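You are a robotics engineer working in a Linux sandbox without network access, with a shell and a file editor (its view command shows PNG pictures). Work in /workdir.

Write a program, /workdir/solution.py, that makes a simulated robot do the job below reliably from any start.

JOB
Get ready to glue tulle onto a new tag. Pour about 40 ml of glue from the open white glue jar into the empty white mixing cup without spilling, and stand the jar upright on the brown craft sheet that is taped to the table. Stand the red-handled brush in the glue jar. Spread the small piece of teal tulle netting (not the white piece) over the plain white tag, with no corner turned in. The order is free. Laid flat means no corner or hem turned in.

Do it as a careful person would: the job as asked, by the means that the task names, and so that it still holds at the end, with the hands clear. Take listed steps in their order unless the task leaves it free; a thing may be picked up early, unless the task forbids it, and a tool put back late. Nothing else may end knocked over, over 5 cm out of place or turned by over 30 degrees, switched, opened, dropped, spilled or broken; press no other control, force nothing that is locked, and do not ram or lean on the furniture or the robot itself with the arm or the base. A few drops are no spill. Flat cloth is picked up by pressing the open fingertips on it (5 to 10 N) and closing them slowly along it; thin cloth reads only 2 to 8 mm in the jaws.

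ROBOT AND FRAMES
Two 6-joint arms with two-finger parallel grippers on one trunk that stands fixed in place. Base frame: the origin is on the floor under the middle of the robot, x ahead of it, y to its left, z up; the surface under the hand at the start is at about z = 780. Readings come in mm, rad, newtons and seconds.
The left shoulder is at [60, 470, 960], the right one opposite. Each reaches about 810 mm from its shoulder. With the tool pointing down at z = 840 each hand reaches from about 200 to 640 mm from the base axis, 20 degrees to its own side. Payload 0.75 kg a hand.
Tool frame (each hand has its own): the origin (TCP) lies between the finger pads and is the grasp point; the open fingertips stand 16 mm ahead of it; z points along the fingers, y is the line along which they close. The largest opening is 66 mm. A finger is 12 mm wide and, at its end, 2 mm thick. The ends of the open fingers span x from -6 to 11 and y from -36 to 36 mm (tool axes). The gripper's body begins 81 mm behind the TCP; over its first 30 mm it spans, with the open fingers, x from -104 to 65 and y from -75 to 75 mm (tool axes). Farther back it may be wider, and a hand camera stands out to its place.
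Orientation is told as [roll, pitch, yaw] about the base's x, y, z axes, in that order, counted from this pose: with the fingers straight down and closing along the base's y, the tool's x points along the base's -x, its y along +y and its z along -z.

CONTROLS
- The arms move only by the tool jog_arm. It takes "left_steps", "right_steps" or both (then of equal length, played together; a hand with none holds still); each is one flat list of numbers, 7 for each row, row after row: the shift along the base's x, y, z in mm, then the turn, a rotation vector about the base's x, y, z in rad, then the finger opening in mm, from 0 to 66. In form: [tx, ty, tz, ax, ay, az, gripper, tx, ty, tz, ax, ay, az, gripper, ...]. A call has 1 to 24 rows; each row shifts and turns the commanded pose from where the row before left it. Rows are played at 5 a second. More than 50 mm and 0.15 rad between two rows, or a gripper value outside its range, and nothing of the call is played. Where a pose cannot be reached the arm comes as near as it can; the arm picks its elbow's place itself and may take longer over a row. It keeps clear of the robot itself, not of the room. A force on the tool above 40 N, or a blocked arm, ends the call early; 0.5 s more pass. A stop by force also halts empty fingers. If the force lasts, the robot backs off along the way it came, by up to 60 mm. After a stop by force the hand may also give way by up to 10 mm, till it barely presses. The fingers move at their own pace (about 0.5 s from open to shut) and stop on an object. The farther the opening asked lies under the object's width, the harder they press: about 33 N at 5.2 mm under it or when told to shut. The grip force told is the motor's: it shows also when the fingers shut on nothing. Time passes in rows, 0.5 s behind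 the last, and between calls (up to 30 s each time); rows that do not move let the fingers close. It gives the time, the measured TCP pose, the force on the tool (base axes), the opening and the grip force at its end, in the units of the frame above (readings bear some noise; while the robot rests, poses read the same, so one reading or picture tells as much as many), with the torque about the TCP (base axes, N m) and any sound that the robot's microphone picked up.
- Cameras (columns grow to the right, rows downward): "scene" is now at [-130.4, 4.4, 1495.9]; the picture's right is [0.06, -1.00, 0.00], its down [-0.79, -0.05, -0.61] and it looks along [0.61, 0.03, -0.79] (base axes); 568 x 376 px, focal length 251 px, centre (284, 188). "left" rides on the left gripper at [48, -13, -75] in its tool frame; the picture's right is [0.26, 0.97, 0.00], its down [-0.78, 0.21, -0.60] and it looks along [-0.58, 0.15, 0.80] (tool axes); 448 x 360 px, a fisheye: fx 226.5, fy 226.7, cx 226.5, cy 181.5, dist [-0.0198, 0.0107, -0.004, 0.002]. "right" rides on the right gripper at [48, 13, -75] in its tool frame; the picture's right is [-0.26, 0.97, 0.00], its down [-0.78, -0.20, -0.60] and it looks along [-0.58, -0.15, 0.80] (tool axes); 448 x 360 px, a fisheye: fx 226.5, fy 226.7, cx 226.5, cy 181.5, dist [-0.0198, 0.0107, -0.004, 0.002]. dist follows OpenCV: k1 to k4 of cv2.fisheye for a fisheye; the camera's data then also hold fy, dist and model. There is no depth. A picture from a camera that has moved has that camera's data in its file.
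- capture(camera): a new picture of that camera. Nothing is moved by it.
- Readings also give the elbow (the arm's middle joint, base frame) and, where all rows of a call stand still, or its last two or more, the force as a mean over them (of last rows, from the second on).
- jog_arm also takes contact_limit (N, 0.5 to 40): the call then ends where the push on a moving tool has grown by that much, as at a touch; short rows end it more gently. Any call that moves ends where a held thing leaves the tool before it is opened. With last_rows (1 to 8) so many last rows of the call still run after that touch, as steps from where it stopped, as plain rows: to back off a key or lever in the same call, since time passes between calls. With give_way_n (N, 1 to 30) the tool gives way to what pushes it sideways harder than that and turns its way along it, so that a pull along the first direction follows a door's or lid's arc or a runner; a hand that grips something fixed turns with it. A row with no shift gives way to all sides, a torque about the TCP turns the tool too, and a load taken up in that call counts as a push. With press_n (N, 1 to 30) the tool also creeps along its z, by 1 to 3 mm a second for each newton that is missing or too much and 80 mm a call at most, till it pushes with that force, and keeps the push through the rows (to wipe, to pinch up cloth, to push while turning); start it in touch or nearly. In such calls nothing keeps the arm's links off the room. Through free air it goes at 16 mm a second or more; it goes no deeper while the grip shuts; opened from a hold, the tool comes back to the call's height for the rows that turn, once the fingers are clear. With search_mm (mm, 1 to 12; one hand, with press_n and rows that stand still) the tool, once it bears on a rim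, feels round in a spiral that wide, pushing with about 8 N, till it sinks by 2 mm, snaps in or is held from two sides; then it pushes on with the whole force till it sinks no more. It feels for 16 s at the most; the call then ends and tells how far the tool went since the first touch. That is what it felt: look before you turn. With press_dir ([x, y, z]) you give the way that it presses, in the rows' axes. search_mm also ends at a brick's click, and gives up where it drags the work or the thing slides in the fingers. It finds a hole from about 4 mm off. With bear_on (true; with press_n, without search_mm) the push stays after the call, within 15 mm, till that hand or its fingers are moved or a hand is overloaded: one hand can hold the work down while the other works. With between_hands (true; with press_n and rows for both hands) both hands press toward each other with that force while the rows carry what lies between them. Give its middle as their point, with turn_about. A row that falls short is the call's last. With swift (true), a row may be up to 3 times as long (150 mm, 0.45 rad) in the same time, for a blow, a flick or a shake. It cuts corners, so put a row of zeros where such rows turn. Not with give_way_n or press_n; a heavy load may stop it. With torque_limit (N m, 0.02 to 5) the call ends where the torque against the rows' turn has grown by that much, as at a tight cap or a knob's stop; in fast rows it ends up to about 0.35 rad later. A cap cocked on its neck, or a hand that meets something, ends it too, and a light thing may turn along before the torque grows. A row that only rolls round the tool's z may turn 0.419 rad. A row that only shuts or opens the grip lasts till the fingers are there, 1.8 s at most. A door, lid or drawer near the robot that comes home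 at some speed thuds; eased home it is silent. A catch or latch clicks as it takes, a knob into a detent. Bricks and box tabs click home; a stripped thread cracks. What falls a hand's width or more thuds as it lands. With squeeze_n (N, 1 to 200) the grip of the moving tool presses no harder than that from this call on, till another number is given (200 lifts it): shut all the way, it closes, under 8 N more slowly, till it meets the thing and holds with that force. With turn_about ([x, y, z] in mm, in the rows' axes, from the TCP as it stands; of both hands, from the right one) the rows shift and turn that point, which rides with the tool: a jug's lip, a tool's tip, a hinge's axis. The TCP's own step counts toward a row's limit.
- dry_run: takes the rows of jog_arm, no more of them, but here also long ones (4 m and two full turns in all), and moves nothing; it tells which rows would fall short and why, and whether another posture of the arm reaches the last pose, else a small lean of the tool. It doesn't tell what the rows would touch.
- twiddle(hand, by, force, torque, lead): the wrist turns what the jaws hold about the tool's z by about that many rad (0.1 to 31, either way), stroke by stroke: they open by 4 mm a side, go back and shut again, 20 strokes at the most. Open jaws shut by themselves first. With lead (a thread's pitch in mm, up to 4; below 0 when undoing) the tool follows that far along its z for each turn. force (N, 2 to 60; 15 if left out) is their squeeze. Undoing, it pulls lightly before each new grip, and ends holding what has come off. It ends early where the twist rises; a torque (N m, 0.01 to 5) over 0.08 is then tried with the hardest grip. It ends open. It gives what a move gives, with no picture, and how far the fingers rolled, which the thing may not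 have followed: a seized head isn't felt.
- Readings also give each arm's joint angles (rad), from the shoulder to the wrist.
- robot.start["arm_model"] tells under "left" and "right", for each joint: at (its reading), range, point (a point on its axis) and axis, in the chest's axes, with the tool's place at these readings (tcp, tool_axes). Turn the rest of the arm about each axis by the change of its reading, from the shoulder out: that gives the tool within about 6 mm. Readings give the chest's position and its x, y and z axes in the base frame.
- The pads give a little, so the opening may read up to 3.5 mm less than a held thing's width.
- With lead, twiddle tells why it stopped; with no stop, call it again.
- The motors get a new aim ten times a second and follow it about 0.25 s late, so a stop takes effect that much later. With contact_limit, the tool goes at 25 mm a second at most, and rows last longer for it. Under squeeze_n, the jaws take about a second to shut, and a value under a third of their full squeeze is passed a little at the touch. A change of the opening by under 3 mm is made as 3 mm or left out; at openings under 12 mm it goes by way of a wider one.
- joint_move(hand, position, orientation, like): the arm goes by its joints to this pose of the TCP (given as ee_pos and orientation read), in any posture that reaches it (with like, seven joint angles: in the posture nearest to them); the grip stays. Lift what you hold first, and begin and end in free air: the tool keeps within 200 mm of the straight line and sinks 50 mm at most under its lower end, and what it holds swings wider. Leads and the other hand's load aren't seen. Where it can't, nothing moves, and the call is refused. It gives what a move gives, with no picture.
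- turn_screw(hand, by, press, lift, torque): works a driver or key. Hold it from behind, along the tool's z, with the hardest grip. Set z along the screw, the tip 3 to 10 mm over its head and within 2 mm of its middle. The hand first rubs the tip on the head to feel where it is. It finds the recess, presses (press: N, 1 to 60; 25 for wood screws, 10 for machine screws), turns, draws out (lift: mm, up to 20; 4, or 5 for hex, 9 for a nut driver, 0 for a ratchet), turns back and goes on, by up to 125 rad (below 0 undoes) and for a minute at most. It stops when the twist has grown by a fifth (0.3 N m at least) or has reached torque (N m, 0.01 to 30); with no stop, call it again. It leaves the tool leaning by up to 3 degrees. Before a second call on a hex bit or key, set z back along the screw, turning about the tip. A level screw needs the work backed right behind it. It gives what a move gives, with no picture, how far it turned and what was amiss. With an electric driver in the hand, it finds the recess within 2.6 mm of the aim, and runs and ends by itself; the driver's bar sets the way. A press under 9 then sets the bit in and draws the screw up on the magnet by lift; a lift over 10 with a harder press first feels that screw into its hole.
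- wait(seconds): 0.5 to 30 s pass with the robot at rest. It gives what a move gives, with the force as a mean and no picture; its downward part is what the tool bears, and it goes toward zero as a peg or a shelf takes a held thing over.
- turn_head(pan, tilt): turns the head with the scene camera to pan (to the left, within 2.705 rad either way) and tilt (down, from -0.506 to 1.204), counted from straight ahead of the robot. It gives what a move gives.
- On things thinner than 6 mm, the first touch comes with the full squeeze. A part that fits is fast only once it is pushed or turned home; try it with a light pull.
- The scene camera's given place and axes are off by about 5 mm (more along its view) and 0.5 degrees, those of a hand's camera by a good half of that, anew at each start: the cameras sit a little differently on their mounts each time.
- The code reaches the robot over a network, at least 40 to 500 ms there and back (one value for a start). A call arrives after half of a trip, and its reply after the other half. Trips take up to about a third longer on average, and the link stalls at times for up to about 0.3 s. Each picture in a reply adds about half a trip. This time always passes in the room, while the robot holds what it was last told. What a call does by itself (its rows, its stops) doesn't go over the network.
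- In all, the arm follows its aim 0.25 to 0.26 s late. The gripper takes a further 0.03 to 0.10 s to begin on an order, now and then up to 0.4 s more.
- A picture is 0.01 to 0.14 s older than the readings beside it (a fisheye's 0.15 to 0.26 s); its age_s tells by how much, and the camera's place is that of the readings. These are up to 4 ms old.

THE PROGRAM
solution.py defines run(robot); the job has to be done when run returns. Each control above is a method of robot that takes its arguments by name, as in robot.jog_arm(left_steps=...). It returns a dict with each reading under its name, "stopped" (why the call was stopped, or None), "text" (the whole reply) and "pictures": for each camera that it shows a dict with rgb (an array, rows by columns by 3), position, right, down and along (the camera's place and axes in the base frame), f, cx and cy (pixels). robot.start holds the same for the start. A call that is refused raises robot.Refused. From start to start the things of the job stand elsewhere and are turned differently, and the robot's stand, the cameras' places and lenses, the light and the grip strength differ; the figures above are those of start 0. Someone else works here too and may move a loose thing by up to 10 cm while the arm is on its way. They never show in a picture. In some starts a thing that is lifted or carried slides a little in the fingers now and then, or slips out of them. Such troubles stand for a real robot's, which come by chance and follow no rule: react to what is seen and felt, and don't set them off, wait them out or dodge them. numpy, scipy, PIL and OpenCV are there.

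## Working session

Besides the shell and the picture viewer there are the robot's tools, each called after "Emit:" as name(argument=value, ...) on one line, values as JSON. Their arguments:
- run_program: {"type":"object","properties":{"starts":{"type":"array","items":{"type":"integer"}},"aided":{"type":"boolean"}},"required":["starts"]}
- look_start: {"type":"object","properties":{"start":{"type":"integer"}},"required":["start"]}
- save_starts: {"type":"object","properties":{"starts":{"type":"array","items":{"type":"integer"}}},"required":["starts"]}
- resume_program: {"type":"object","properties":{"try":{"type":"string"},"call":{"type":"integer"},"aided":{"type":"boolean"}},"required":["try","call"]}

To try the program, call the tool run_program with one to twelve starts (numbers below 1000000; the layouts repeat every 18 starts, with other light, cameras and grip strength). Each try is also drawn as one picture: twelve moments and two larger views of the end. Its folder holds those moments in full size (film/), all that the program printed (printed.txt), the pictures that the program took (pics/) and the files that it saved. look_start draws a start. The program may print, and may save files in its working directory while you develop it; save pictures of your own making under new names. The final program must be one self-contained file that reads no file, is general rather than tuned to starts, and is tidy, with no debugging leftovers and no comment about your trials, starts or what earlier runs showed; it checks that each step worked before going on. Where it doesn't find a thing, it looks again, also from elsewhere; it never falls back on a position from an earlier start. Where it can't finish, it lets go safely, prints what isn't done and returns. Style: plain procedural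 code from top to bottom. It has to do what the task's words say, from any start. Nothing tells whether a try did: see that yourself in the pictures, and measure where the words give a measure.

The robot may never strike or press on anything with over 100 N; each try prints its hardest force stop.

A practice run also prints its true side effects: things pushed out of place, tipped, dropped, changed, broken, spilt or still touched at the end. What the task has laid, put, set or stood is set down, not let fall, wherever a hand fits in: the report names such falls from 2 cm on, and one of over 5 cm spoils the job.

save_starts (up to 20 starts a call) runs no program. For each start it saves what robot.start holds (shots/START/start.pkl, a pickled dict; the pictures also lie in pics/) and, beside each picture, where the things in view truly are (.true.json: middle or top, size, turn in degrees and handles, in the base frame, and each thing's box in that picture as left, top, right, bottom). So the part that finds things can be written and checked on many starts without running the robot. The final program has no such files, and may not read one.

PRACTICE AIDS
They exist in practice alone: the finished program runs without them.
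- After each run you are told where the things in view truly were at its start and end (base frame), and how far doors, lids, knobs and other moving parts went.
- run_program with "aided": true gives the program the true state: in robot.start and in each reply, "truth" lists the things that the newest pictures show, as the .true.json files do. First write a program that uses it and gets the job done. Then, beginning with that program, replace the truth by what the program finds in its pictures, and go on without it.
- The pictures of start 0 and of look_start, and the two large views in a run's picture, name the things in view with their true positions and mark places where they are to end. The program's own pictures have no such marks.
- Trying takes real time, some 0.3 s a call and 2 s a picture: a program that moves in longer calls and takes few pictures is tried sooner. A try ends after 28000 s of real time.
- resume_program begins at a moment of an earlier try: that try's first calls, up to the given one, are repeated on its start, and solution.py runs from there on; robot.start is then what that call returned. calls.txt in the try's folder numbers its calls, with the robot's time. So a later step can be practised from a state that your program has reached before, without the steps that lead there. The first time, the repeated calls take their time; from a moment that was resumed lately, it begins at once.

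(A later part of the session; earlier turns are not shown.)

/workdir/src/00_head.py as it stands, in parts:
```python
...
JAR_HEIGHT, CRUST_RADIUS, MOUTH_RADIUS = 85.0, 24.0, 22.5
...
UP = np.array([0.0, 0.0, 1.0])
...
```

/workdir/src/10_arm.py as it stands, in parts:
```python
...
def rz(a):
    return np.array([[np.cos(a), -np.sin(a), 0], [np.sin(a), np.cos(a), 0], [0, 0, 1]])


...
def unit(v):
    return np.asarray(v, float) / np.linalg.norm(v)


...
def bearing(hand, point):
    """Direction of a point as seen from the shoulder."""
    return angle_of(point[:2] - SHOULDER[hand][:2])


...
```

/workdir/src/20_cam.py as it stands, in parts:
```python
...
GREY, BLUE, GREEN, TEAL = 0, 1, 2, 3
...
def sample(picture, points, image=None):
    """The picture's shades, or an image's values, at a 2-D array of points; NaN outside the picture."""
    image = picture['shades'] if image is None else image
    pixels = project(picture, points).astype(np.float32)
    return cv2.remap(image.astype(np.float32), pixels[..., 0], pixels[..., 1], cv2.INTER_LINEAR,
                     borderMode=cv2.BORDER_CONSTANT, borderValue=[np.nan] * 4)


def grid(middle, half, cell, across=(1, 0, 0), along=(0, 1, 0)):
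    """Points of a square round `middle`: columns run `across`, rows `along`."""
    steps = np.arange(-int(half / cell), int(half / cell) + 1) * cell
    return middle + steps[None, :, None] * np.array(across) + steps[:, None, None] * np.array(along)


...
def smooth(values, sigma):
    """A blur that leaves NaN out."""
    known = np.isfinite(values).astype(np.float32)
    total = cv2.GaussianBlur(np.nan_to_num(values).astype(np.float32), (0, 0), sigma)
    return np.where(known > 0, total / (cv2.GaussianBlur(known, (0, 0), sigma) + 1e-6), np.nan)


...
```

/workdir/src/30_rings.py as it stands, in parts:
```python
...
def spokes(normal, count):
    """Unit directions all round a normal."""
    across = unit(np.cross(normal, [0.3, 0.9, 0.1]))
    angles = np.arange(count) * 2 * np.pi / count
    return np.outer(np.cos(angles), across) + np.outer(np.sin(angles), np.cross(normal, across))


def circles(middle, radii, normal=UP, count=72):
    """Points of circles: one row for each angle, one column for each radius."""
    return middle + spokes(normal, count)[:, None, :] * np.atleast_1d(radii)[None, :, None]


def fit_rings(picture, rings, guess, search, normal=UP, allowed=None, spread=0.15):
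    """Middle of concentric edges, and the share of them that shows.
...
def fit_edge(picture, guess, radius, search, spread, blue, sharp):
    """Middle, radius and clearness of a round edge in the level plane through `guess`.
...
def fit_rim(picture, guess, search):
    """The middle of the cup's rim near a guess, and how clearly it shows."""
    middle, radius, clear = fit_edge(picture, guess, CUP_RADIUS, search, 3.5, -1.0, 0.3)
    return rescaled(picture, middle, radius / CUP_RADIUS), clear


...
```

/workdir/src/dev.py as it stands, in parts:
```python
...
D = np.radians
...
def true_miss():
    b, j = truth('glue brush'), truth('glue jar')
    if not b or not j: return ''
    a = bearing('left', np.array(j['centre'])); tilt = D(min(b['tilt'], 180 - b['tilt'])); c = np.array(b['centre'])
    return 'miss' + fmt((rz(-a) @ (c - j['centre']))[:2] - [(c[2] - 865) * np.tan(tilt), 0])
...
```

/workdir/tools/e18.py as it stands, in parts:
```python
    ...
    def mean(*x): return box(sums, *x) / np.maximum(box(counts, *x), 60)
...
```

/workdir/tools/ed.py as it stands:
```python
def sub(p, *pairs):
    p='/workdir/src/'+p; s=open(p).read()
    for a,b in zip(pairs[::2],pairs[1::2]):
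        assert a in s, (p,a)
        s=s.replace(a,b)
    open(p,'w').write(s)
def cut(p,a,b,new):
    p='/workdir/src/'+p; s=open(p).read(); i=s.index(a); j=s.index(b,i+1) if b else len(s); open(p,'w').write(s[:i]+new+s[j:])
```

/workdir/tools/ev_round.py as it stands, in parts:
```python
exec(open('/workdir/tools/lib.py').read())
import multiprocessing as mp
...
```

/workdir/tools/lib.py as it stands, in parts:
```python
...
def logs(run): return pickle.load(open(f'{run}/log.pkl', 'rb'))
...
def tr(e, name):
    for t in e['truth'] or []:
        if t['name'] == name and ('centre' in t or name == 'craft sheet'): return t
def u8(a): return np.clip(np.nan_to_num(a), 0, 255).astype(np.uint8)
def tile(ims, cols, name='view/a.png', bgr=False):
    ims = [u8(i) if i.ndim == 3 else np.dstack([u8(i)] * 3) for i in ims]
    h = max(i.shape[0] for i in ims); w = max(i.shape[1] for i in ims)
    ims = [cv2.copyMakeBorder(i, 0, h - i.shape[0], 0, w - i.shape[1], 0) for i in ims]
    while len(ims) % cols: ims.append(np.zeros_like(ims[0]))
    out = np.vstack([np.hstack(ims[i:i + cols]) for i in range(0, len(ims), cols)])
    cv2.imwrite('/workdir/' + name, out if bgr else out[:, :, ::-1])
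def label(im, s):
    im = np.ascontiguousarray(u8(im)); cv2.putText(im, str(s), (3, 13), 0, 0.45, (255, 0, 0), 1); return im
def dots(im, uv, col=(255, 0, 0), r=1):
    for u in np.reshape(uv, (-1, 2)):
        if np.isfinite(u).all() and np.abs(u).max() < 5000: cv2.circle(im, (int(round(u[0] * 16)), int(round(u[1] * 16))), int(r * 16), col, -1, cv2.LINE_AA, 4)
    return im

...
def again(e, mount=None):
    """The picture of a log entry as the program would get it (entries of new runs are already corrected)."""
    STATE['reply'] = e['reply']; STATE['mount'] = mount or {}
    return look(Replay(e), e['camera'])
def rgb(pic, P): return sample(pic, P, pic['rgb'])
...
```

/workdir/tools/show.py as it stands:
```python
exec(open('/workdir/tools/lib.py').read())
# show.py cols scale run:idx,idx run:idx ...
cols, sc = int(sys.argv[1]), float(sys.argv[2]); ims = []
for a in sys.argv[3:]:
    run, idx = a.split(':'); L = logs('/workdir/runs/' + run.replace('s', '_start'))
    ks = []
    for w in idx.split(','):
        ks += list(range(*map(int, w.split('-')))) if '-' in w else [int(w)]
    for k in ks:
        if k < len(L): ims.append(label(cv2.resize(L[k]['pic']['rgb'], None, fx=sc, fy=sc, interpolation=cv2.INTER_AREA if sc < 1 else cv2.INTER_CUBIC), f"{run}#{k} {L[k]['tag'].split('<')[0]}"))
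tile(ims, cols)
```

```bash
cd /workdir; for s in runs/025_start*; do echo $s; grep -E "TROUBLE|STOPPED|PORTION|BRUSH|ALIGN|brush shut|PINCH" $s/dev.txt | cut -c1-110 | sed -E 's/ J\[.*//; s/ T\[.*//; s/ B\[.*//' | tr '\n' ';'; echo; done
```

```text
runs/025_start36
88s#13 PINCH 0.60 8.6 lean 4.0;170s#28 PORTION 51.0 10.3;178s#31 PORTION 56.7 13.4;187s#34 PORTION 61.9 23.5;197s#37 PORTION 65.0 36.7;294s#54 brush shut 6.7;321s#56 ALIGN [-0.00 2.11 -4.7] 61.1 miss[-7.4 -37.8];327s#58 ALIGN [0.00 6.8 5.7] 61.3 miss[-19.6 -34.7];333s#60 ALIGN [0.00 0.62 -0.32] 63.1 miss[-6.2 -30.9];350s#62 BRUSH 0.05;
runs/025_start37
43s#9 PINCH 1.20 8.2 lean 16.0;122s#24 PORTION 51.0 0.42;130s#27 PORTION 57.0 3.2;138s#30 PORTION 63.0 8.4;147s#33 PORTION 69.0 30.2;157s#36 PORTION 70.8 39.9;202s#41 brush shut 6.4;225s#43 ALIGN [0.00 -3.3 10.2] 31.0 miss[-12.4 -14.8];230s#45 ALIGN [0.00 0.33 -1.58] 26.0 miss[-3.6 -23.6];246s#47 BRUSH 0.03;248s#48 BRUSH 0.04;250s#49 BRUSH 0.05;
runs/025_start38
80s#12 PINCH 1.00 11.2 lean 22.0;153s#26 PORTION 51.0 20.8;161s#29 PORTION 54.6 0.93;169s#32 PORTION 60.6 9.9;179s#35 PORTION 66.5 30.7;188s#38 PORTION 68.1 42.5;236s#43 brush shut 6.0;260s#45 ALIGN [0.00 -5.2 -1.51] 22.2 miss[-4.7 -21.9];265s#47 ALIGN [-0.00 1.45 -0.60] 20.1 miss[-10.1 -26.9];281s#49 BRUSH 0.05;
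runs/025_start39
78s#12 PINCH 0.90 8.1 lean 4.0;152s#26 PORTION 51.0 0.57;159s#29 PORTION 57.0 5.8;168s#32 PORTION 63.0 23.9;176s#35 PORTION 66.0 35.9;185s#38 PORTION 66.6 40.4;233s#43 brush shut 0.00;233s#43 TROUBLE the fingers missed the brush;261s#46 brush shut 0.00;261s#46 TROUBLE the fingers missed the brush;291s#49 brush shut 0.00;291s#49 TROUBLE the fingers missed the brush;318s#52 brush shut 0.00;318s#52 TROUBLE the fingers missed the brush;346s#55 brush shut 0.00;346s#55 TROUBLE the fingers missed the brush;
runs/025_start40
80s#12 PINCH 0.00 9.8 lean 18.0;80s#12 TROUBLE the fingers missed the tulle;121s#18 PINCH 1.40 10.4 lean 0.00;202s#32 PORTION 51.0 0.91;210s#35 PORTION 57.0 0.66;218s#38 PORTION 63.0 14.3;228s#41 PORTION 67.9 10.9;237s#44 PORTION 73.5 25.9;247s#47 PORTION 76.2 33.1;257s#50 PORTION 77.3 39.5;304s#55 brush shut 0.00;304s#55 TROUBLE the fingers missed the brush;332s#58 brush shut 0.00;332s#58 TROUBLE the fingers missed the brush;364s#61 brush shut 0.00;364s#61 TROUBLE the fingers missed the brush;393s#64 brush shut 6.1;417s#66 ALIGN [-0.00 4.4 -2.15] 15.4 miss[-3.6 -25.8];432s#68 BRUSH 0.07;
runs/025_start41
42s#9 PINCH 1.10 10.4 lean 14.0;125s#24 PORTION 51.0 0.11;133s#27 PORTION 57.0 12.1;141s#30 PORTION 62.4 18.7;150s#33 PORTION 66.4 26.4;159s#36 PORTION 68.9 38.4;203s#41 brush shut 6.5;226s#43 ALIGN [-0.00 -8.4 4.7] 34.7 miss[-8.5 -16.8];230s#45 TROUBLE the brush wasn't seen over the jar;290s#49 brush shut 6.1;313s#51 ALIGN [0.00 1.58 9.5] 26.2 miss[-14.9 -17.1];319s#53 ALIGN [0.00 -3.9 -0.30] 31.1 miss[-4.1 -20.5];335s#55 BRUSH 0.07;
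runs/025_start42
44s#9 PINCH 1.50 8.4 lean 16.0;117s#23 PORTION 51.0 0.00;124s#26 PORTION 57.0 9.6;132s#29 PORTION 62.9 11.9;141s#32 PORTION 68.3 26.9;150s#35 PORTION 70.7 40.3;192s#40 brush shut 6.1;215s#42 ALIGN [0.00 0.17 4.0] 21.1 miss[-5.9 -14.2];230s#44 BRUSH 0.05;
runs/025_start47
94s#13 PINCH 1.00 9.2 lean 4.0;165s#21 STOPPED left stopped in row 9 (left hand): the held thing left the tool; the commanded pose is now the;165s#21 TROUBLE the jar slipped out of the fingers;220s#33 PORTION 51.0 0.62;228s#36 PORTION 57.0 5.1;237s#39 PORTION 63.0 14.0;247s#42 PORTION 68.0 33.7;256s#45 PORTION 69.1 42.6;309s#50 brush shut 0.00;309s#50 TROUBLE the fingers missed the brush;340s#53 brush shut 0.00;340s#53 TROUBLE the fingers missed the brush;381s#57 brush shut 6.3;439s#60 brush shut 6.3;463s#62 ALIGN [-0.00 5.4 -6.0] 15.5 miss[-2.92 -27.0];472s#64 ALIGN [0.00 1.77 2.23] 16.5 miss[-8.0 -19.2];489s#66 BRUSH 0.06;
runs/025_start48
94s#13 PINCH 1.20 12.5 lean 4.0;180s#27 PORTION 51.0 0.85;189s#30 PORTION 57.0 0.00;198s#33 PORTION 63.0 9.6;208s#36 PORTION 68.9 15.8;219s#39 PORTION 73.5 35.2;230s#42 PORTION 74.3 40.9;340s#61 brush shut 0.00;340s#61 TROUBLE the fingers missed the brush;371s#64 brush shut 0.00;371s#64 TROUBLE the fingers missed the brush;402s#67 brush shut 0.00;402s#67 TROUBLE the fingers missed the brush;432s#70 brush shut 0.00;432s#70 TROUBLE the fingers missed the brush;459s#73 brush shut 0.00;459s#73 TROUBLE the fingers missed the brush;
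runs/025_start53
58s#9 PINCH 0.60 8.9 lean 36.0;146s#24 PORTION 51.0 0.33;155s#27 PORTION 57.0 3.4;165s#30 PORTION 63.0 18.5;176s#33 PORTION 67.1 35.1;187s#36 PORTION 67.9 40.5;241s#41 brush shut 6.0;268s#43 ALIGN [-0.00 -1.71 5.2] 17.5 miss[-6.2 -11.2];278s#45 ALIGN [-0.00 -2.90 -2.79] 18.2 miss[-0.76 -16.2];296s#47 BRUSH 0.04;299s#48 BRUSH 0.04;
```

```bash
cd /workdir; sed -n '/ JAR /,$p' runs/025_start39/dev.txt | cut -c1-170 | head -24; echo; sed -n '/notice brush/,$p' runs/025_start48/dev.txt | cut -c1-170 | head -30; echo;  sed -n '/notice brush/,$p' runs/025_start47/dev.txt | cut -c1-170 | head -24
```

```text
209s#40 JAR J[577.0 73.0 823.0] tilt 0
218s#41   notice brush ([265.8 -151.9 785.3], 1.00) err[-22.2 3.1]
218s#41 brush left [255.4 -151.3 780.0] [1.00 -0.05 0.00] 20.0
223s#42   handle [-0.05 -0.89 0.00] [-1.00 0.06 -0.00]
224s#43   handle [0.02 0.31 0.00] [-1.00 0.06 -0.00]
227s#43   sunk [-0.42 0.43 6.2] [3.9 -6.8 12.9]
230s#43   pressed [-0.52 0.73 6.2] [5.7 -9.6 8.7]
233s#43 brush shut 0.00 B[288.0 -155.0 785.0] tilt 91 z [776.0, 793.0]
233s#43 TROUBLE the fingers missed the brush
241s#44   notice brush ([265.8 -151.7 785.2], 1.00) err[-22.2 3.3]
241s#44 brush left [255.4 -151.1 780.0] [1.00 -0.06 0.00] 20.0
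247s#45   handle [-0.10 -1.95 0.00] [-1.00 0.05 -0.00]
252s#46   handle [-0.04 -0.65 0.00] [-1.00 0.06 -0.00]
255s#46   sunk [0.96 1.29 8.0] [3.7 -10.3 3.2]
258s#46   pressed [1.66 -0.61 6.3] [-2.40 4.9 7.7]
261s#46 brush shut 0.00 B[288.0 -155.0 785.0] tilt 91 z [776.0, 793.0]
261s#46 TROUBLE the fingers missed the brush
269s#47   notice brush ([266.4 -152.4 783.8], 1.00) err[-21.6 2.55]
269s#47 brush left [255.9 -151.8 780.0] [1.00 -0.06 0.00] 20.0
274s#48   handle [-0.04 -0.71 0.00] [-1.00 0.05 -0.00]
278s#49   handle [-0.01 -0.10 0.00] [-1.00 0.06 -0.00]
285s#49   sunk [0.42 -1.46 13.4] [-0.70 -2.40 4.6]
288s#49   pressed [0.92 -2.46 6.4] [-2.60 7.0 8.6]
291s#49 brush shut 0.00 B[288.0 -155.0 785.0] tilt 91 z [776.0, 793.0]

267s#45   notice brush None 
269s#46   notice brush None 
272s#47   notice brush None 
274s#48   notice brush None 
277s#49   notice brush None 
279s#50   notice brush None 
282s#51   notice brush None 
285s#52   notice brush None 
288s#53   notice brush None 
292s#54   notice brush None 
295s#55   notice brush None 
299s#56   notice brush None 
302s#57   notice brush None 
305s#58   notice brush ([258.0 -158.7 785.1], 1.00) err[-30.0 -3.7]
307s#59   notice brush ([258.7 -155.5 783.3], 1.00) err[-29.3 -0.48]
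307s#59 brush left [248.2 -155.8 780.0] [1.00 0.03 0.00] 20.0
322s#60   handle [-0.04 1.13 0.00] [1.00 0.04 0.00]
325s#61   handle [-0.02 0.46 0.00] [1.00 0.03 0.00]
333s#61   sunk [-1.49 0.03 7.2] [3.4 -10.1 17.0]
336s#61   pressed [-1.49 0.43 7.0] [-0.20 2.80 8.9]
340s#61 brush shut 0.00 B[288.0 -155.0 785.0] tilt 91 z [776.0, 793.0]
340s#61 TROUBLE the fingers missed the brush
349s#62   notice brush ([258.3 -153.9 783.5], 1.00) err[-29.7 1.10]
349s#62 brush left [247.8 -154.2 780.0] [1.00 0.03 0.00] 20.0
355s#63   handle [0.01 -0.43 0.00] [1.00 0.03 0.00]
358s#64   handle [-0.01 0.37 0.00] [1.00 0.03 0.00]
365s#64   sunk [0.72 0.03 7.5] [1.20 -1.40 7.4]
368s#64   pressed [0.82 -0.07 7.5] [0.60 -5.4 7.1]
371s#64 brush shut 0.00 B[288.0 -168.0 785.0] tilt 91 z [777.0, 792.0]
371s#64 TROUBLE the fingers missed the brush

287s#48   notice brush ([262.8 -154.2 785.0], 1.00) err[-25.2 0.83]
287s#48 brush left [252.3 -154.2 780.0] [1.00 -0.00 0.00] 20.0
292s#49   handle [0.01 -1.61 0.00] [-1.00 -0.01 -0.00]
295s#50   handle [-0.00 1.31 0.00] [-1.00 -0.00 -0.00]
303s#50   sunk [2.13 -0.12 12.6] [2.50 -7.4 4.9]
306s#50   pressed [1.93 -0.52 6.0] [3.8 -9.0 6.5]
309s#50 brush shut 0.00 B[288.0 -155.0 785.0] tilt 91 z [776.0, 793.0]
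309s#50 TROUBLE the fingers missed the brush
319s#51   notice brush ([262.4 -159.4 783.5], 1.00) err[-25.6 -0.35]
319s#51 brush left [251.9 -159.1 780.0] [1.00 -0.03 0.00] 22.0
324s#52   handle [0.00 0.01 0.00] [-1.00 0.02 -0.00]
326s#53   handle [0.05 2.14 0.00] [-1.00 0.02 -0.00]
334s#53   sunk [0.79 -2.30 14.2] [3.7 -8.7 4.3]
337s#53   pressed [1.09 -3.00 6.8] [-1.40 6.3 8.1]
340s#53 brush shut 0.00 B[286.0 -185.0 785.0] tilt 91 z [776.0, 793.0]
340s#53 TROUBLE the fingers missed the brush
350s#54   notice brush ([261.1 -184.6 782.6], 1.00) err[-24.9 1.39]
364s#55   notice brush ([266.3 -176.3 788.6], 1.00) err[-19.7 9.7]
364s#55 brush right [255.9 -174.9 780.0] [0.99 -0.14 0.00] 0.00
369s#56   handle [0.27 1.89 0.00] [-0.99 0.14 -0.00]
371s#57   handle [0.01 0.05 0.00] [-0.99 0.14 -0.00]
374s#57   sunk [0.06 1.48 0.80] [0.60 -1.50 8.5]
377s#57   pressed [0.06 1.58 0.80] [0.70 -1.20 8.9]
381s#57 brush shut 6.3 B[286.0 -187.0 785.0] tilt 91 z [777.0, 794.0]
```

```bash
cd /workdir; cat > tools/pools.py <<'E'
exec(open('/workdir/tools/lib.py').read())
import re
ims=[]
for run in sys.argv[2:]:
    run='runs/'+run.replace('s','_start'); L=logs(run)
    por=[(int(m[1]),float(m[2]),float(m[3])) for m in re.finditer(r's#(\d+) PORTION (\S+) (\S+)',open(run+'/dev.txt').read())]
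    n=int(sys.argv[1]); por=por[-n:]
    for _ in range(n-len(por)): ims.append(np.zeros((8,8,3)))
    for k,tilt,ml in por:
        pic=again(L[k]); rim,clear=fit_rim(pic,L[k]['state']['rim'],8)
        mid,radius,sc=fit_edge(pic, rim - 34 * UP, 29.5, 2.0, 5.0, 1.0, 0.6)
        P=grid(rim-34*UP,48,0.4); im=rgb(pic,P); lo,hi=np.nanpercentile(im[60:-60,60:-60],[8,99]); im=u8((im-lo)/(hi-lo)*230+15).copy()
        c=circles(mid,[radius],count=16)[:,0]; dots(im,(c-P[0,0])[:,:2]/0.4,r=1)
        ims.append(label(im,f'{run[-2:]} {tilt:.1f} {ml:.1f} s{sc:.2f}'))
tile(ims,6)
E
python3 tools/pools.py 3 025s36 025s37 025s38 025s39 025s40 025s41 025s42 025s47 025s48 025s53
```

```text
(no output)
```

View /workdir/view/a.png

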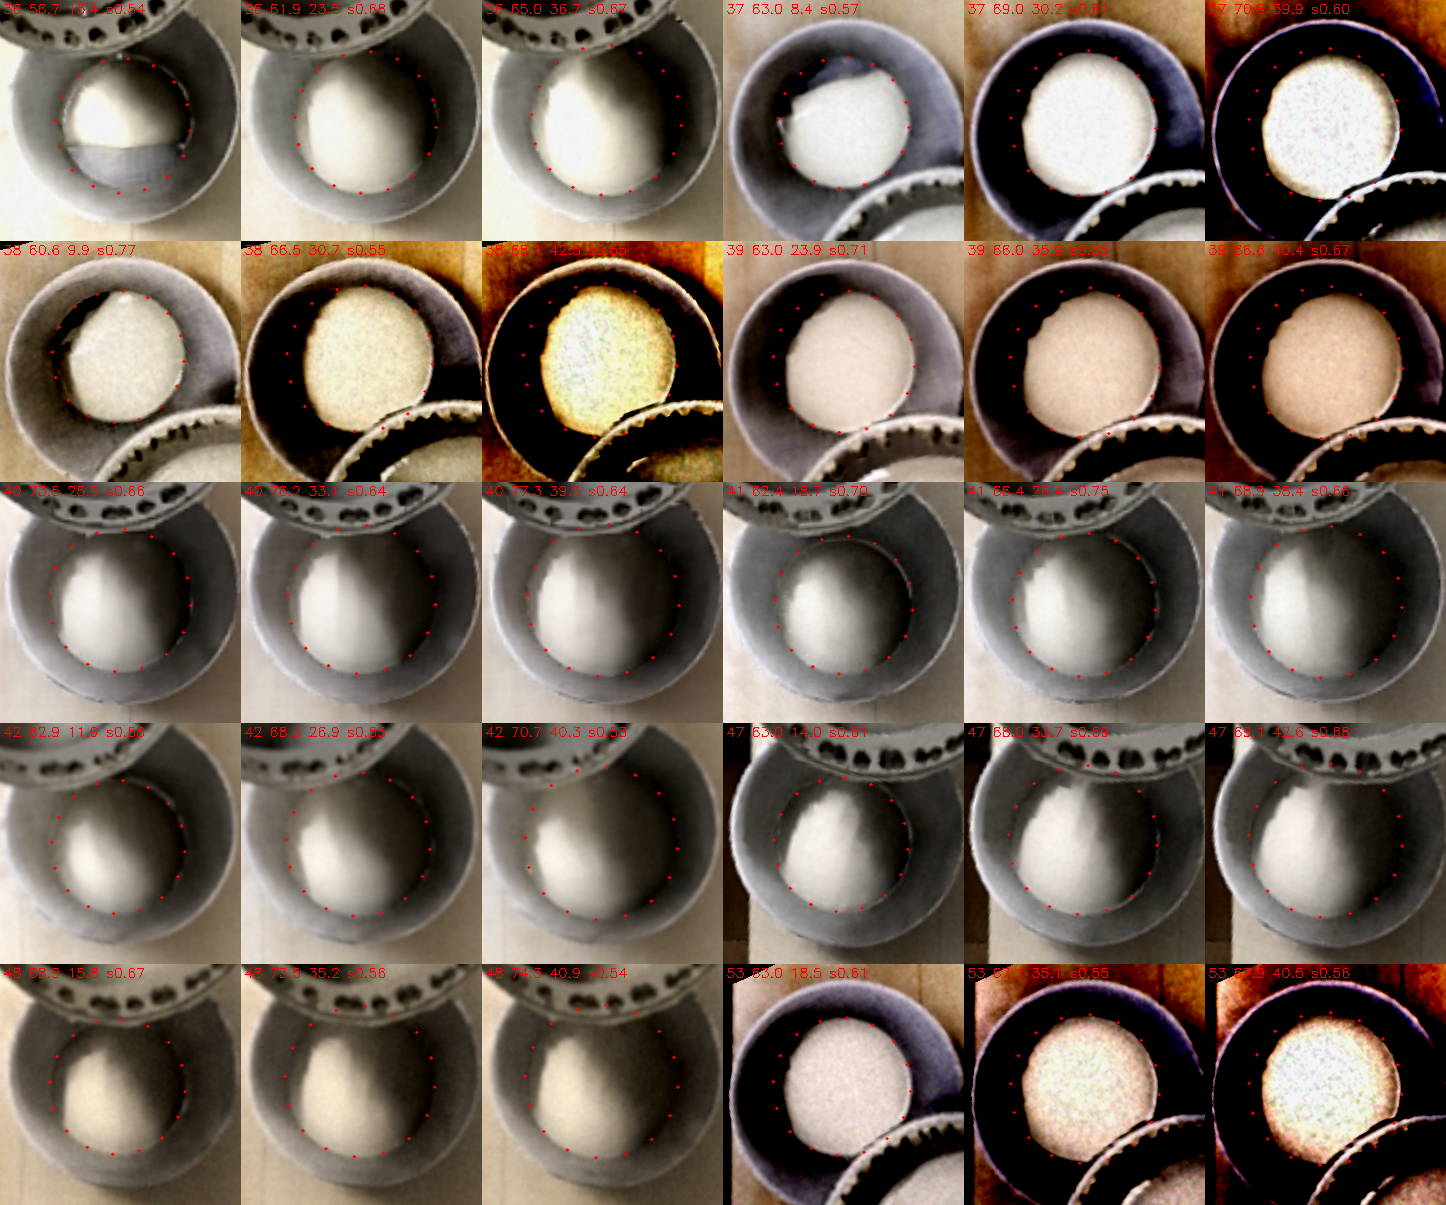

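```bash
cd /workdir; sed -n '/notice cup/,/PORTION/p' runs/025_start47/dev.txt | cut -c1-190 | head -34; grep -E "sights|watch" runs/025_start41/dev.txt | head -6 | cut -c1-250; python3 tools/show.py 4 0.75 025s47:20-24 025s41:42-46 025s48:45-47,58 025s40:55
```

```text
142s#17   notice cup ([269.2 479.9 836.2], 0.81) err[-1.78 -5.1]
145s#18   notice jar ([418.9 467.0 880.6], 0.86) err[-4.1 -2.98]
151s#19   crust [419.9 468.6 860.7] [0.96 1.57 -4.3] 0.78 0.28
153s#20   crust [419.4 470.2 862.6] [-0.47 1.57 1.96] 0.51 0.33
155s#21   crust [419.3 470.4 863.2] [-0.13 0.27 0.52] 0.53 0.30
162s#21 jar shut 54.2 [32.1] [-0.86 -0.64 -4.9]
165s#21 STOPPED left stopped in row 9 (left hand): the held thing left the tool; the commanded pose is now the measured one 0.00
165s#21 TROUBLE the jar slipped out of the fingers
174s#22   clutter 0.01 651.1
174s#22   notice bare spot ([574.5 70.9 780.0], -0.02) err[-115.5 100.9]
180s#23   notice cup ([269.2 480.2 836.2], 0.82) err[-1.78 -4.8]
183s#24   notice jar ([411.0 464.4 879.8], 0.97) err[-6.0 -4.6]
189s#25   crust [414.2 467.6 860.8] [3.3 3.1 -4.2] 0.70 0.28
192s#26   crust [413.9 468.6 862.8] [-0.37 1.05 2.04] 0.50 0.33
196s#27   crust [413.5 468.9 863.5] [-0.34 0.32 0.73] 0.54 0.31
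201s#27 jar shut 53.9 [33.3] [-1.92 -1.79 -2.74]
207s#28   grip [1.72 -0.28 2.83] 0.27 53.9 J[280.0 375.0 865.0] tilt 0
207s#28   rim [-3.3 0.89 -5.0] 0.77
210s#29   grip [1.99 -0.14 2.30] 0.26 53.9 J[271.0 399.0 874.0] tilt 23
210s#29   rim [1.05 0.71 -0.27] 0.83
213s#30   grip [2.05 -0.69 2.95] 0.24 53.9 J[269.0 434.0 883.0] tilt 45
213s#30   rim [3.00 0.24 3.2] 0.70
220s#31   grip [1.81 -0.69 2.29] 0.25 53.9 J[273.0 436.0 886.0] tilt 45
220s#31   rim [0.18 -0.39 1.23] 0.69
220s#32   grip [1.75 -0.83 2.41] 0.24 53.9 J[273.0 436.0 886.0] tilt 45
220s#32   rim [0.49 -0.41 0.69] 0.70
220s#33   grip [1.64 -0.93 2.36] 0.25 53.9 J[273.0 436.0 887.0] tilt 45
220s#33   rim [0.53 -0.43 0.97] 0.70
220s#33 PORTION 51.0 0.62 J[273.0 436.0 887.0] tilt 45
223s#42   watch [0.05 -28.7 -25.9] 0.35
226s#43   watch [37.7 -11.5 -18.5] 0.68
226s#43   sights (([0.76 -0.60 -0.26], 2.56, 81.8, [-0.16 0.22 -0.96]), ([0.35 -0.90 -0.25], 6.8, 87.5, [-0.17 0.20 -0.97])) B[671.0 198.0 985.0] tilt 20 z [895.0, 1074.0] J[645.0 227.0 823.0] tilt 0
228s#44   watch [35.6 -12.6 -18.9] 0.70
230s#45   watch [-13.8 59.3 -28.1] 0.36
230s#45   sights (([0.33 -0.91 -0.25], -0.76, 84.4, [-0.17 0.21 -0.96]), None) B[667.0 188.0 982.0] tilt 21 z [893.0, 1071.0] J[645.0 227.0 823.0] tilt 0
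```

View /workdir/view/a.png

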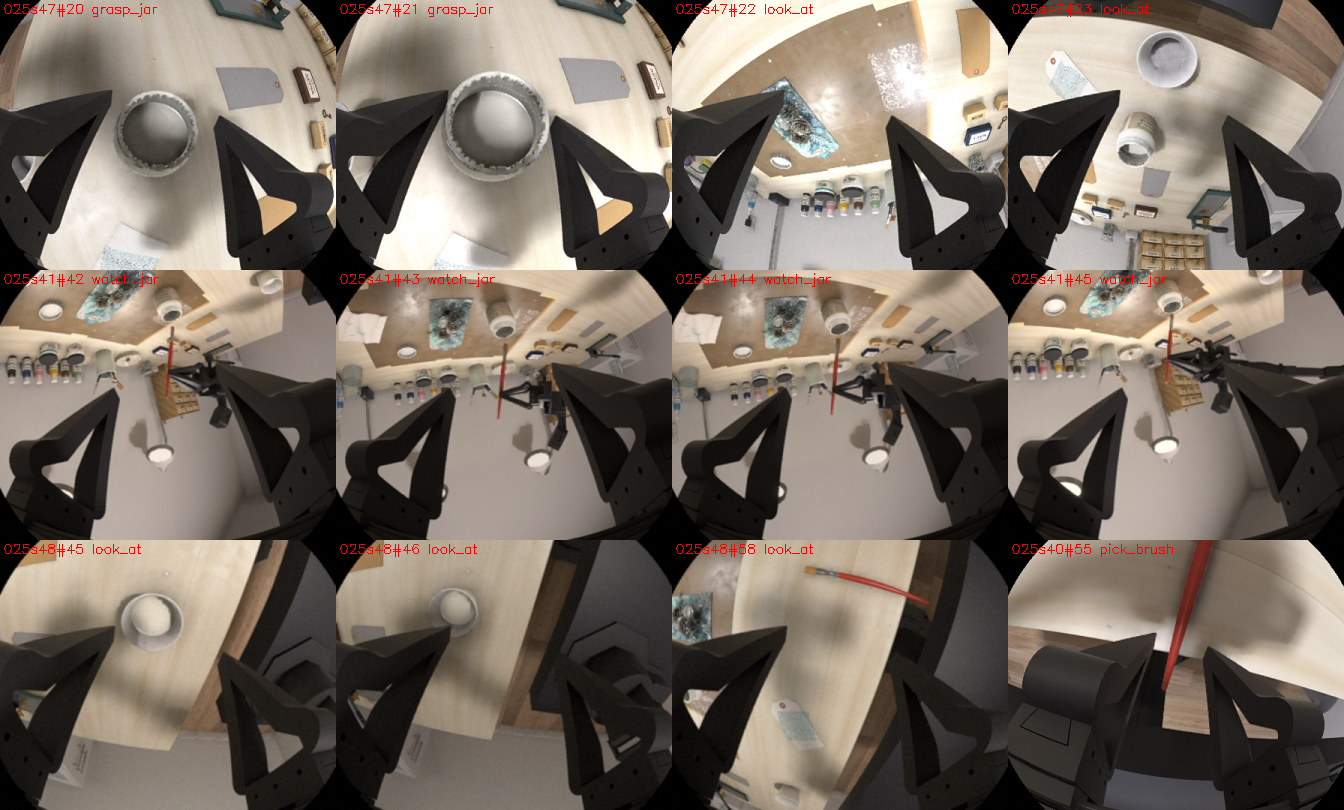

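```bash
cd /workdir; python3 - <<'E'
exec(open('/workdir/tools/ed.py').read())
sub('dev.py', "a = bearing('left', np.array(j['centre']));", "a = bearing('left', np.array(j['centre'])) - D(30);")
E
cat > tools/ev_watch.py <<'E'
exec(open('/workdir/tools/lib.py').read())
ims=[]; rows=[]
for run in sorted(glob.glob('runs/02[5-9]_start*')+glob.glob('runs/0[3-9]?_start*')):
    if len(sys.argv)>1 and not any(a in run for a in sys.argv[1:]): continue
    L=logs(run)
    for k,e in enumerate(L):
        if e['camera']!='right' or not e['tag'].startswith('watch_jar'): continue
        j=tr(e,'glue jar'); b=tr(e,'glue brush')
        if not j: continue
        pic=again(e); m=np.r_[j['centre'][:2],865.]
        mid,share=fit_rings(pic,[(pic['shades'][...,GREY],MOUTH_RADIUS,0.03)],m,110,spread=0.1)
        s=''
        if b and 'insert' in e['tag']:
            a=bearing('left',m)-D(30); c=np.array(b['centre']); t=D(b['tilt'])
            s=str((rz(-a)@(c-m))[:2]-[(c[2]-865)*np.tan(t),0])+f" tip {b['foot_top_z'][0]-865} tilt {b['tilt']}"
        print(run[5:],k,e['tag'].split('<')[1][:8],round(np.linalg.norm(m-pic['position'])),mid-m,round(share,2),s)
        sight=unit(mid-pic['position']); ac=unit(np.cross(sight,UP))
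        P=grid(mid+20*UP,65,0.8,ac,-np.cross(ac,sight))
        if 'insert' not in e['tag'] or L[k+1]['tag'].startswith('insert'): ims.append(label(rgb(pic,P),run[-2:]+f' {k}'))
tile(ims,8)
E
python3 tools/ev_watch.py
```

```text
025_start36 55 insert_b 452 [ 2.6  8.7 12.3] 0.72 [  3.3 -10. ] tip 55.0 tilt 21
025_start36 56 insert_b 431 [ 1.4 14.   0. ] 0.7 [  5.4 -10. ] tip 56.0 tilt 20
025_start36 57 insert_b 434 [-7.1  9.   6.1] 0.72 [-7.  -9.3] tip 59.0 tilt 22
025_start36 58 insert_b 480 [-1.2  8.  14.1] 0.69 [ -7.6 -10.1] tip 59.0 tilt 22
025_start36 59 insert_b 450 [ 2.1  7.1 12. ] 0.69 [-0.2 -2.2] tip 56.0 tilt 22
025_start36 60 insert_b 440 [-5.7  8.7  6.4] 0.69 [ 2.7 -2.2] tip 56.0 tilt 21
025_start36 62 brush_is 403 [-4.2  5.3 11. ] 0.65 
025_start37 42 insert_b 298 [ -1.3  -5.4 -12.7] 0.78 [-9.3  1.9] tip 26.0 tilt 20
025_start37 43 insert_b 291 [ 10.9 -13.6 -16.5] 0.77 [-8.9  1.9] tip 26.0 tilt 20
025_start37 44 insert_b 298 [  6.  -16.8 -13.4] 0.78 [ 3.3 -2.2] tip 21.0 tilt 20
025_start37 45 insert_b 315 [-3.3 -9.9 -9.5] 0.78 [ 3.3 -2.2] tip 20.0 tilt 20
025_start37 47 brush_is 281 [  6.5 -10.5 -16.8] 0.69 
025_start37 48 brush_is 306 [-2.1 -9.7 -8.9] 0.66 
025_start37 49 brush_is 294 [ 10.6 -15.  -16.9] 0.7 
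025_start38 44 insert_b 337 [-6.2 -5.   4.9] 0.76 [ 2.6 -4. ] tip 21.0 tilt 18
025_start38 45 insert_b 333 [-6.  -6.7  0. ] 0.79 [ 2.1 -3.4] tip 20.0 tilt 18
025_start38 46 insert_b 318 [-3.7 -5.5 -4.8] 0.79 [-0.1 -9.3] tip 21.0 tilt 19
025_start38 47 insert_b 335 [-5.8 -3.9  4.8] 0.77 [-0.4 -9.3] tip 21.0 tilt 19
025_start38 49 brush_is 313 [-4.5 -6.6  0. ] 0.68 
025_start40 65 insert_b 395 [0.4 1.3 0. ] 0.68 [ 5.1 -6.6] tip 13.0 tilt 19
025_start40 66 insert_b 382 [  3.6  -9.2 -11. ] 0.68 [ 5.1 -6.6] tip 13.0 tilt 19
025_start40 68 brush_is 368 [-0.  -5.4 -5.5] 0.68 
025_start41 42 insert_b 448 [  1.6 -29.6 -26.4] 0.59 [-5.2  3. ] tip 31.0 tilt 20
025_start41 43 insert_b 431 [ 35.7 -13.3 -12.4] 0.67 [-4.8  3. ] tip 30.0 tilt 20
025_start41 44 insert_b 434 [ 33.7 -14.4 -12.7] 0.7 [-0.6 -6.2] tip 28.0 tilt 21
025_start41 45 insert_b 464 [  4.3 -28.7 -28.6] 0.57 [-0.6 -6.2] tip 28.0 tilt 21
025_start41 50 insert_b 436 [  1.1 -26.7 -25.3] 0.62 [-10.3  -1.5] tip 25.0 tilt 20
025_start41 51 insert_b 428 [ 30.9 -17.5  -6.1] 0.72 [-9.9 -1.5] tip 24.0 tilt 20
025_start41 52 insert_b 424 [ 33.2 -14.1 -12.2] 0.71 [1.2 0.6] tip 22.0 tilt 20
025_start41 53 insert_b 446 [  2.7 -28.4 -26.7] 0.56 [1.2 0.6] tip 22.0 tilt 20
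025_start41 55 brush_is 398 [ 19.1 -13.7 -23.7] 0.66 
025_start42 41 insert_b 300 [-3.7 -7.7  0. ] 0.75 [-3.7  3.2] tip 20.0 tilt 18
025_start42 42 insert_b 292 [-12.7  -3.   15.9] 0.76 [-2.8  2.6] tip 20.0 tilt 18
025_start42 44 brush_is 287 [-7.3 -6.2  8.8] 0.71 
025_start47 61 insert_b 256 [ -2.1 -10.6  13.9] 0.76 [ 6.3 -6.3] tip 19.0 tilt 18
025_start47 62 insert_b 257 [-10.1   0.2  14.1] 0.77 [ 6.3 -7.3] tip 17.0 tilt 18
025_start47 63 insert_b 262 [-10.2   0.5  14.6] 0.8 [-1.3 -2. ] tip 18.0 tilt 18
025_start47 64 insert_b 270 [-0.8 -8.1 12.1] 0.73 [-2.  -2.9] tip 19.0 tilt 18
025_start47 66 brush_is 261 [-5.6 -5.2 14.2] 0.68 
025_start53 42 insert_b 365 [  3.6   2.6 -20.8] 0.74 [-4.3  3. ] tip 14.0 tilt 17
025_start53 43 insert_b 349 [ 6.6 -2.7 -4.7] 0.7 [-4.  3.] tip 13.0 tilt 17
025_start53 44 insert_b 355 [ 6.6 -2.7 -5. ] 0.74 [3.5 1.5] tip 12.0 tilt 17
025_start53 45 insert_b 379 [  4.3   3.4 -22.3] 0.75 [3.2 1.5] tip 14.0 tilt 17
025_start53 47 brush_is 339 [  6.    0.1 -15.1] 0.65 
025_start53 48 brush_is 369 [  1.8   1.6 -21. ] 0.65 
```

View /workdir/view/a.png

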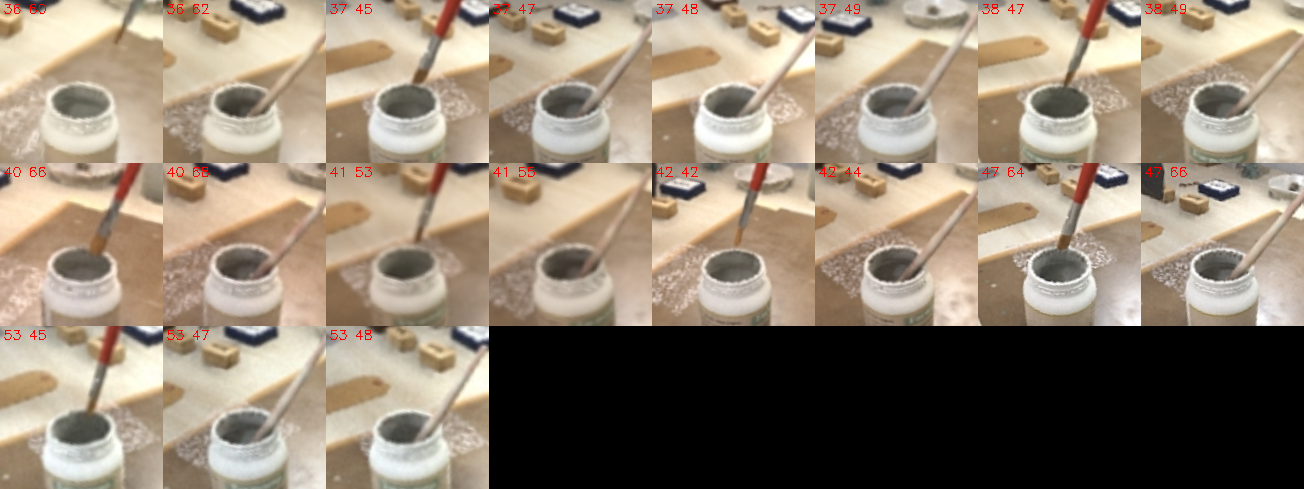

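```bash
cd /workdir; cat > tools/ev_brushin.py <<'E'
exec(open('/workdir/tools/lib.py').read())
np.set_printoptions(precision=2)
def handle_in_jar(picture, mouth):
    sight = unit(mouth - picture['position'])
    best=[]
    for foot, lean in product(spokes(UP, 36), np.radians([24, 30, 36])):
        along = np.cos(lean) * UP + np.sin(lean) * foot
        across = unit(np.cross(along, sight))
        pts = mouth + 18 * foot + np.arange(-12, 70, 2.0)[:, None, None] * along + np.arange(-16, 16.1, 0.5)[None, :, None] * across
        sh = sample(picture, pts)
        g = np.nan_to_num(gaussian_filter1d(sh[..., GREY], 2.5, 1, order=1))
        e = np.tanh(g / 0.008)
        # both ends (mouth part and upper part) must show the edge
        parts = np.array([e[:14].mean(0), e[14:].mean(0)])
        s = np.maximum(parts.min(0), (-parts).min(0))[16:-16].max()
        best.append(s)
    return max(best)
for run in sorted(glob.glob('runs/02[05-9]_start*')):
    L=logs(run); out={True:[],False:[]}
    for k,e in enumerate(L):
        if e['camera']!='right' or not e['tag'].startswith('watch_jar'): continue
        j=tr(e,'glue jar')
        if not j: continue
        pic=again(e); m=np.r_[j['centre'][:2],865.]
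        mid,share=fit_rings(pic,[(pic['shades'][...,GREY],MOUTH_RADIUS,0.03)],m,110,spread=0.1)
        points = grid(mid, 30, 1.0); r=np.linalg.norm(points - mid, axis=2)
        sh=smooth(sample(pic, points)[..., GREEN], 2)
        a=np.nanmedian(sh[r<25])-np.nanpercentile(sh[r<25],8); b=np.nanmedian(sh[r<22])-np.nanpercentile(sh[r<22],3)
        out['insert' not in e['tag']].append((a,b,handle_in_jar(pic,mid)))
    if out[False]: print(run[5:],'without',np.max(out[False],0),'with',np.array(out[True]).tolist().__repr__() if 0 else [np.round(x,3).tolist() for x in out[True]])
E
python3 tools/ev_brushin.py; grep -E "notice brush|brush left|handle|brush shut" runs/025_start36/dev.txt runs/025_start40/dev.txt| cut -c1-150
```

```text
020_start0 without [0.02 0.07 0.86] with [[0.06800000369548798, 0.0949999988079071, 0.9990000128746033]]
020_start1 without [0.02 0.02 0.73] with [[0.0729999989271164, 0.08699999749660492, 0.996999979019165]]
020_start3 without [0.02 0.02 0.89] with [[0.09099999815225601, 0.12200000137090683, 0.9900000095367432]]
020_start4 without [0.02 0.02 0.69] with [[0.07699999958276749, 0.08500000089406967, 0.9980000257492065]]
025_start36 without [0.02 0.02 0.89] with [[0.05299999937415123, 0.05999999865889549, 0.9549999833106995]]
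025_start37 without [0.02 0.03 0.83] with [[0.03200000151991844, 0.035999998450279236, 0.9980000257492065], [0.03700000047683716, 0.04399999976158142, 0.996999979019165], [0.04600000008940697, 0.0560000017285347, 0.9900000095367432]]
025_start38 without [0.02 0.02 0.89] with [[0.04899999871850014, 0.06499999761581421, 0.9990000128746033]]
025_start40 without [0.11 0.18 0.81] with [[0.06800000369548798, 0.10400000214576721, 0.9269999861717224]]
025_start41 without [0.04 0.05 0.99] with [[0.07500000298023224, 0.0989999994635582, 0.8999999761581421]]
025_start42 without [0.02 0.02 0.81] with [[0.052000001072883606, 0.07000000029802322, 1.0]]
025_start47 without [0.04 0.08 0.92] with [[0.0560000017285347, 0.06599999964237213, 0.9980000257492065]]
025_start53 without [0.04 0.07 0.93] with [[0.03799999877810478, 0.052000001072883606, 0.9869999885559082], [0.04100000113248825, 0.04699999839067459, 0.9639999866485596]]
runs/025_start36/dev.txt:231s#40   notice brush None 
runs/025_start36/dev.txt:233s#41   notice brush None 
runs/025_start36/dev.txt:236s#42   notice brush None 
runs/025_start36/dev.txt:238s#43   notice brush None 
runs/025_start36/dev.txt:241s#44   notice brush None 
runs/025_start36/dev.txt:243s#45   notice brush None 
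runs/025_start36/dev.txt:245s#46   notice brush None 
runs/025_start36/dev.txt:249s#47   notice brush None 
runs/025_start36/dev.txt:252s#48   notice brush None 
runs/025_start36/dev.txt:256s#49   notice brush None 
runs/025_start36/dev.txt:259s#50   notice brush None 
runs/025_start36/dev.txt:262s#51   notice brush ([302.0 -23.0 785.0], 1.00) err[-20.0 -20.0]
runs/025_start36/dev.txt:264s#52   notice brush ([300.0 -23.2 785.1], 1.00) err[-22.0 -20.2]
runs/025_start36/dev.txt:264s#52 brush left [289.5 -23.6 780.0] [1.00 0.03 0.00] 0.00
runs/025_start36/dev.txt:278s#53   handle [-0.01 4.4 0.00] [1.00 0.00 0.00]
runs/025_start36/dev.txt:281s#54   handle [0.00 1.10 0.00] [-1.00 0.00 -0.00]
runs/025_start36/dev.txt:294s#54 brush shut 6.7 B[322.0 -3.0 785.0] tilt 91 z [777.0, 793.0]
runs/025_start40/dev.txt:284s#53   notice brush ([304.9 -61.0 786.7], 1.00) err[-33.1 -6.0]
runs/025_start40/dev.txt:284s#53 brush left [294.4 -60.7 780.0] [1.00 -0.03 0.00] 0.00
runs/025_start40/dev.txt:289s#54   handle [0.07 2.71 0.00] [-1.00 0.03 -0.00]
runs/025_start40/dev.txt:294s#55   handle [0.03 1.36 0.00] [-1.00 0.02 -0.00]
runs/025_start40/dev.txt:304s#55 brush shut 0.00 B[338.0 -63.0 785.0] tilt 91 z [775.0, 795.0]
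runs/025_start40/dev.txt:312s#56   notice brush ([300.3 -103.3 787.3], 1.00) err[-33.7 -2.31]
runs/025_start40/dev.txt:312s#56 brush left [290.0 -100.9 780.0] [0.97 -0.23 0.00] 10.0
runs/025_start40/dev.txt:318s#57   handle [0.84 3.7 0.00] [-0.97 0.22 -0.00]
runs/025_start40/dev.txt:322s#58   handle [0.07 0.33 0.00] [-0.98 0.22 -0.00]
runs/025_start40/dev.txt:332s#58 brush shut 0.00 B[334.0 -101.0 785.0] tilt 91 z [776.0, 793.0]
runs/025_start40/dev.txt:341s#59   notice brush ([301.8 -102.5 786.5], 1.00) err[-32.2 -1.47]
runs/025_start40/dev.txt:341s#59 brush left [291.6 -99.9 780.0] [0.97 -0.24 0.00] 10.0
runs/025_start40/dev.txt:346s#60   handle [0.66 2.70 0.00] [-0.97 0.24 -0.00]
runs/025_start40/dev.txt:351s#61   handle [0.20 0.83 0.00] [-0.97 0.24 -0.00]
runs/025_start40/dev.txt:364s#61 brush shut 0.00 B[334.0 -101.0 785.0] tilt 91 z [776.0, 793.0]
runs/025_start40/dev.txt:372s#62   notice brush ([301.8 -101.5 788.0], 1.00) err[-32.2 -0.54]
runs/025_start40/dev.txt:372s#62 brush left [291.6 -99.0 780.0] [0.97 -0.24 0.00] 10.0
runs/025_start40/dev.txt:378s#63   handle [0.44 1.78 0.00] [-0.97 0.24 -0.00]
runs/025_start40/dev.txt:380s#64   handle [0.18 0.75 0.00] [-0.97 0.24 -0.00]
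runs/025_start40/dev.txt:393s#64 brush shut 6.1 B[335.0 -99.0 785.0] tilt 91 z [778.0, 792.0]
```

```bash
cd /workdir; cat > /tmp/a.py <<'E'
exec(open('/workdir/tools/lib.py').read())
for run in sorted(glob.glob('runs/025_start*')):
    L=logs(run); last=None; out=[]
    for k,e in enumerate(L):
        b=tr(e,'glue brush')
        if b and (last is None or np.abs(np.array(b['centre'])-last).max()>1.5):
            last=np.array(b['centre']); out.append(f"#{k} {e['reply']['t']:.0f}s {e['tag'].split('<')[1][:9]} {last[:2]}")
        if 'pick_brush' in e['tag']: break
    print(run[-2:],out)
E
python3 /tmp/a.py; grep -E "survey" runs/025_start36/dev.txt runs/025_start48/dev.txt | cut -c1-150;  sed -n '/^29[0-9]s/,/^39[3-9]s/p' runs/025_start40/dev.txt | grep -E "sunk|pressed|shut" | cut -c1-100; python3 tools/show.py 4 0.75 025s36:3-8 025s48:3-5 025s36:51-55
```

```text
36 ['#0 4s survey [338.  -5.]', '#9 63s locate [322.  -3.]']
37 ['#0 4s survey [288. -55.]']
38 ['#0 8s survey [338. -55.]']
39 ['#0 7s survey [ 288. -155.]']
40 ['#0 8s survey [338. -55.]']
41 ['#0 5s survey [338.  -5.]']
42 ['#0 8s survey [288. -55.]']
47 ['#0 4s survey [ 288. -155.]']
48 ['#0 8s survey [ 288. -155.]']
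53 ['#0 8s survey [338. -55.]']
runs/025_start36/dev.txt:16s#4   survey jar [491.6 250.0 881.9] (0.74) err[-0.42 -11.0]
runs/025_start36/dev.txt:16s#4   survey cup [365.5 324.5 831.4] (0.60, 0.42, 0.49, 0.66) err[3.5 -15.5]
runs/025_start36/dev.txt:16s#4   survey tag [373.9 97.3 776.2] (0.46, 0.43, 0.55, 0.75) err[3.9 -18.7]
runs/025_start36/dev.txt:16s#4   survey tulle [500.7 -16.8 782.0] (0.99) err[10.7 -15.8]
runs/025_start48/dev.txt:20s#4   survey jar [389.5 252.7 881.9] (0.97, 0.63) err[1.55 -5.3]
runs/025_start48/dev.txt:20s#4   survey cup [349.7 416.1 838.9] (0.50, 0.39) err[-7.3 -12.9]
runs/025_start48/dev.txt:20s#4   survey tag [341.8 118.9 785.6] (0.31, 0.66) err[-11.2 -8.1]
runs/025_start48/dev.txt:20s#4   survey tulle [430.1 -153.4 782.0] (1.04) err[-9.9 -2.42]
298s#55   sunk [-0.04 -0.63 11.3] [-3.9 7.5 3.3]
300s#55   pressed [0.76 -2.83 2.20] [1.10 -4.1 9.2]
304s#55 brush shut 0.00 B[338.0 -63.0 785.0] tilt 91 z [775.0, 795.0]
326s#58   sunk [0.81 -1.98 13.7] [-1.70 3.3 4.2]
329s#58   pressed [1.71 -2.38 6.0] [5.5 -11.7 8.5]
332s#58 brush shut 0.00 B[334.0 -101.0 785.0] tilt 91 z [776.0, 793.0]
358s#61   sunk [-0.33 1.13 5.4] [-4.6 10.8 9.4]
360s#61   pressed [-0.33 1.13 5.4] [-5.9 13.6 7.9]
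364s#61 brush shut 0.00 B[334.0 -101.0 785.0] tilt 91 z [776.0, 793.0]
387s#64   sunk [0.05 0.61 5.4] [-4.6 7.8 11.9]
389s#64   pressed [0.35 0.01 5.5] [-4.0 5.2 9.1]
393s#64 brush shut 6.1 B[335.0 -99.0 785.0] tilt 91 z [778.0, 792.0]
```

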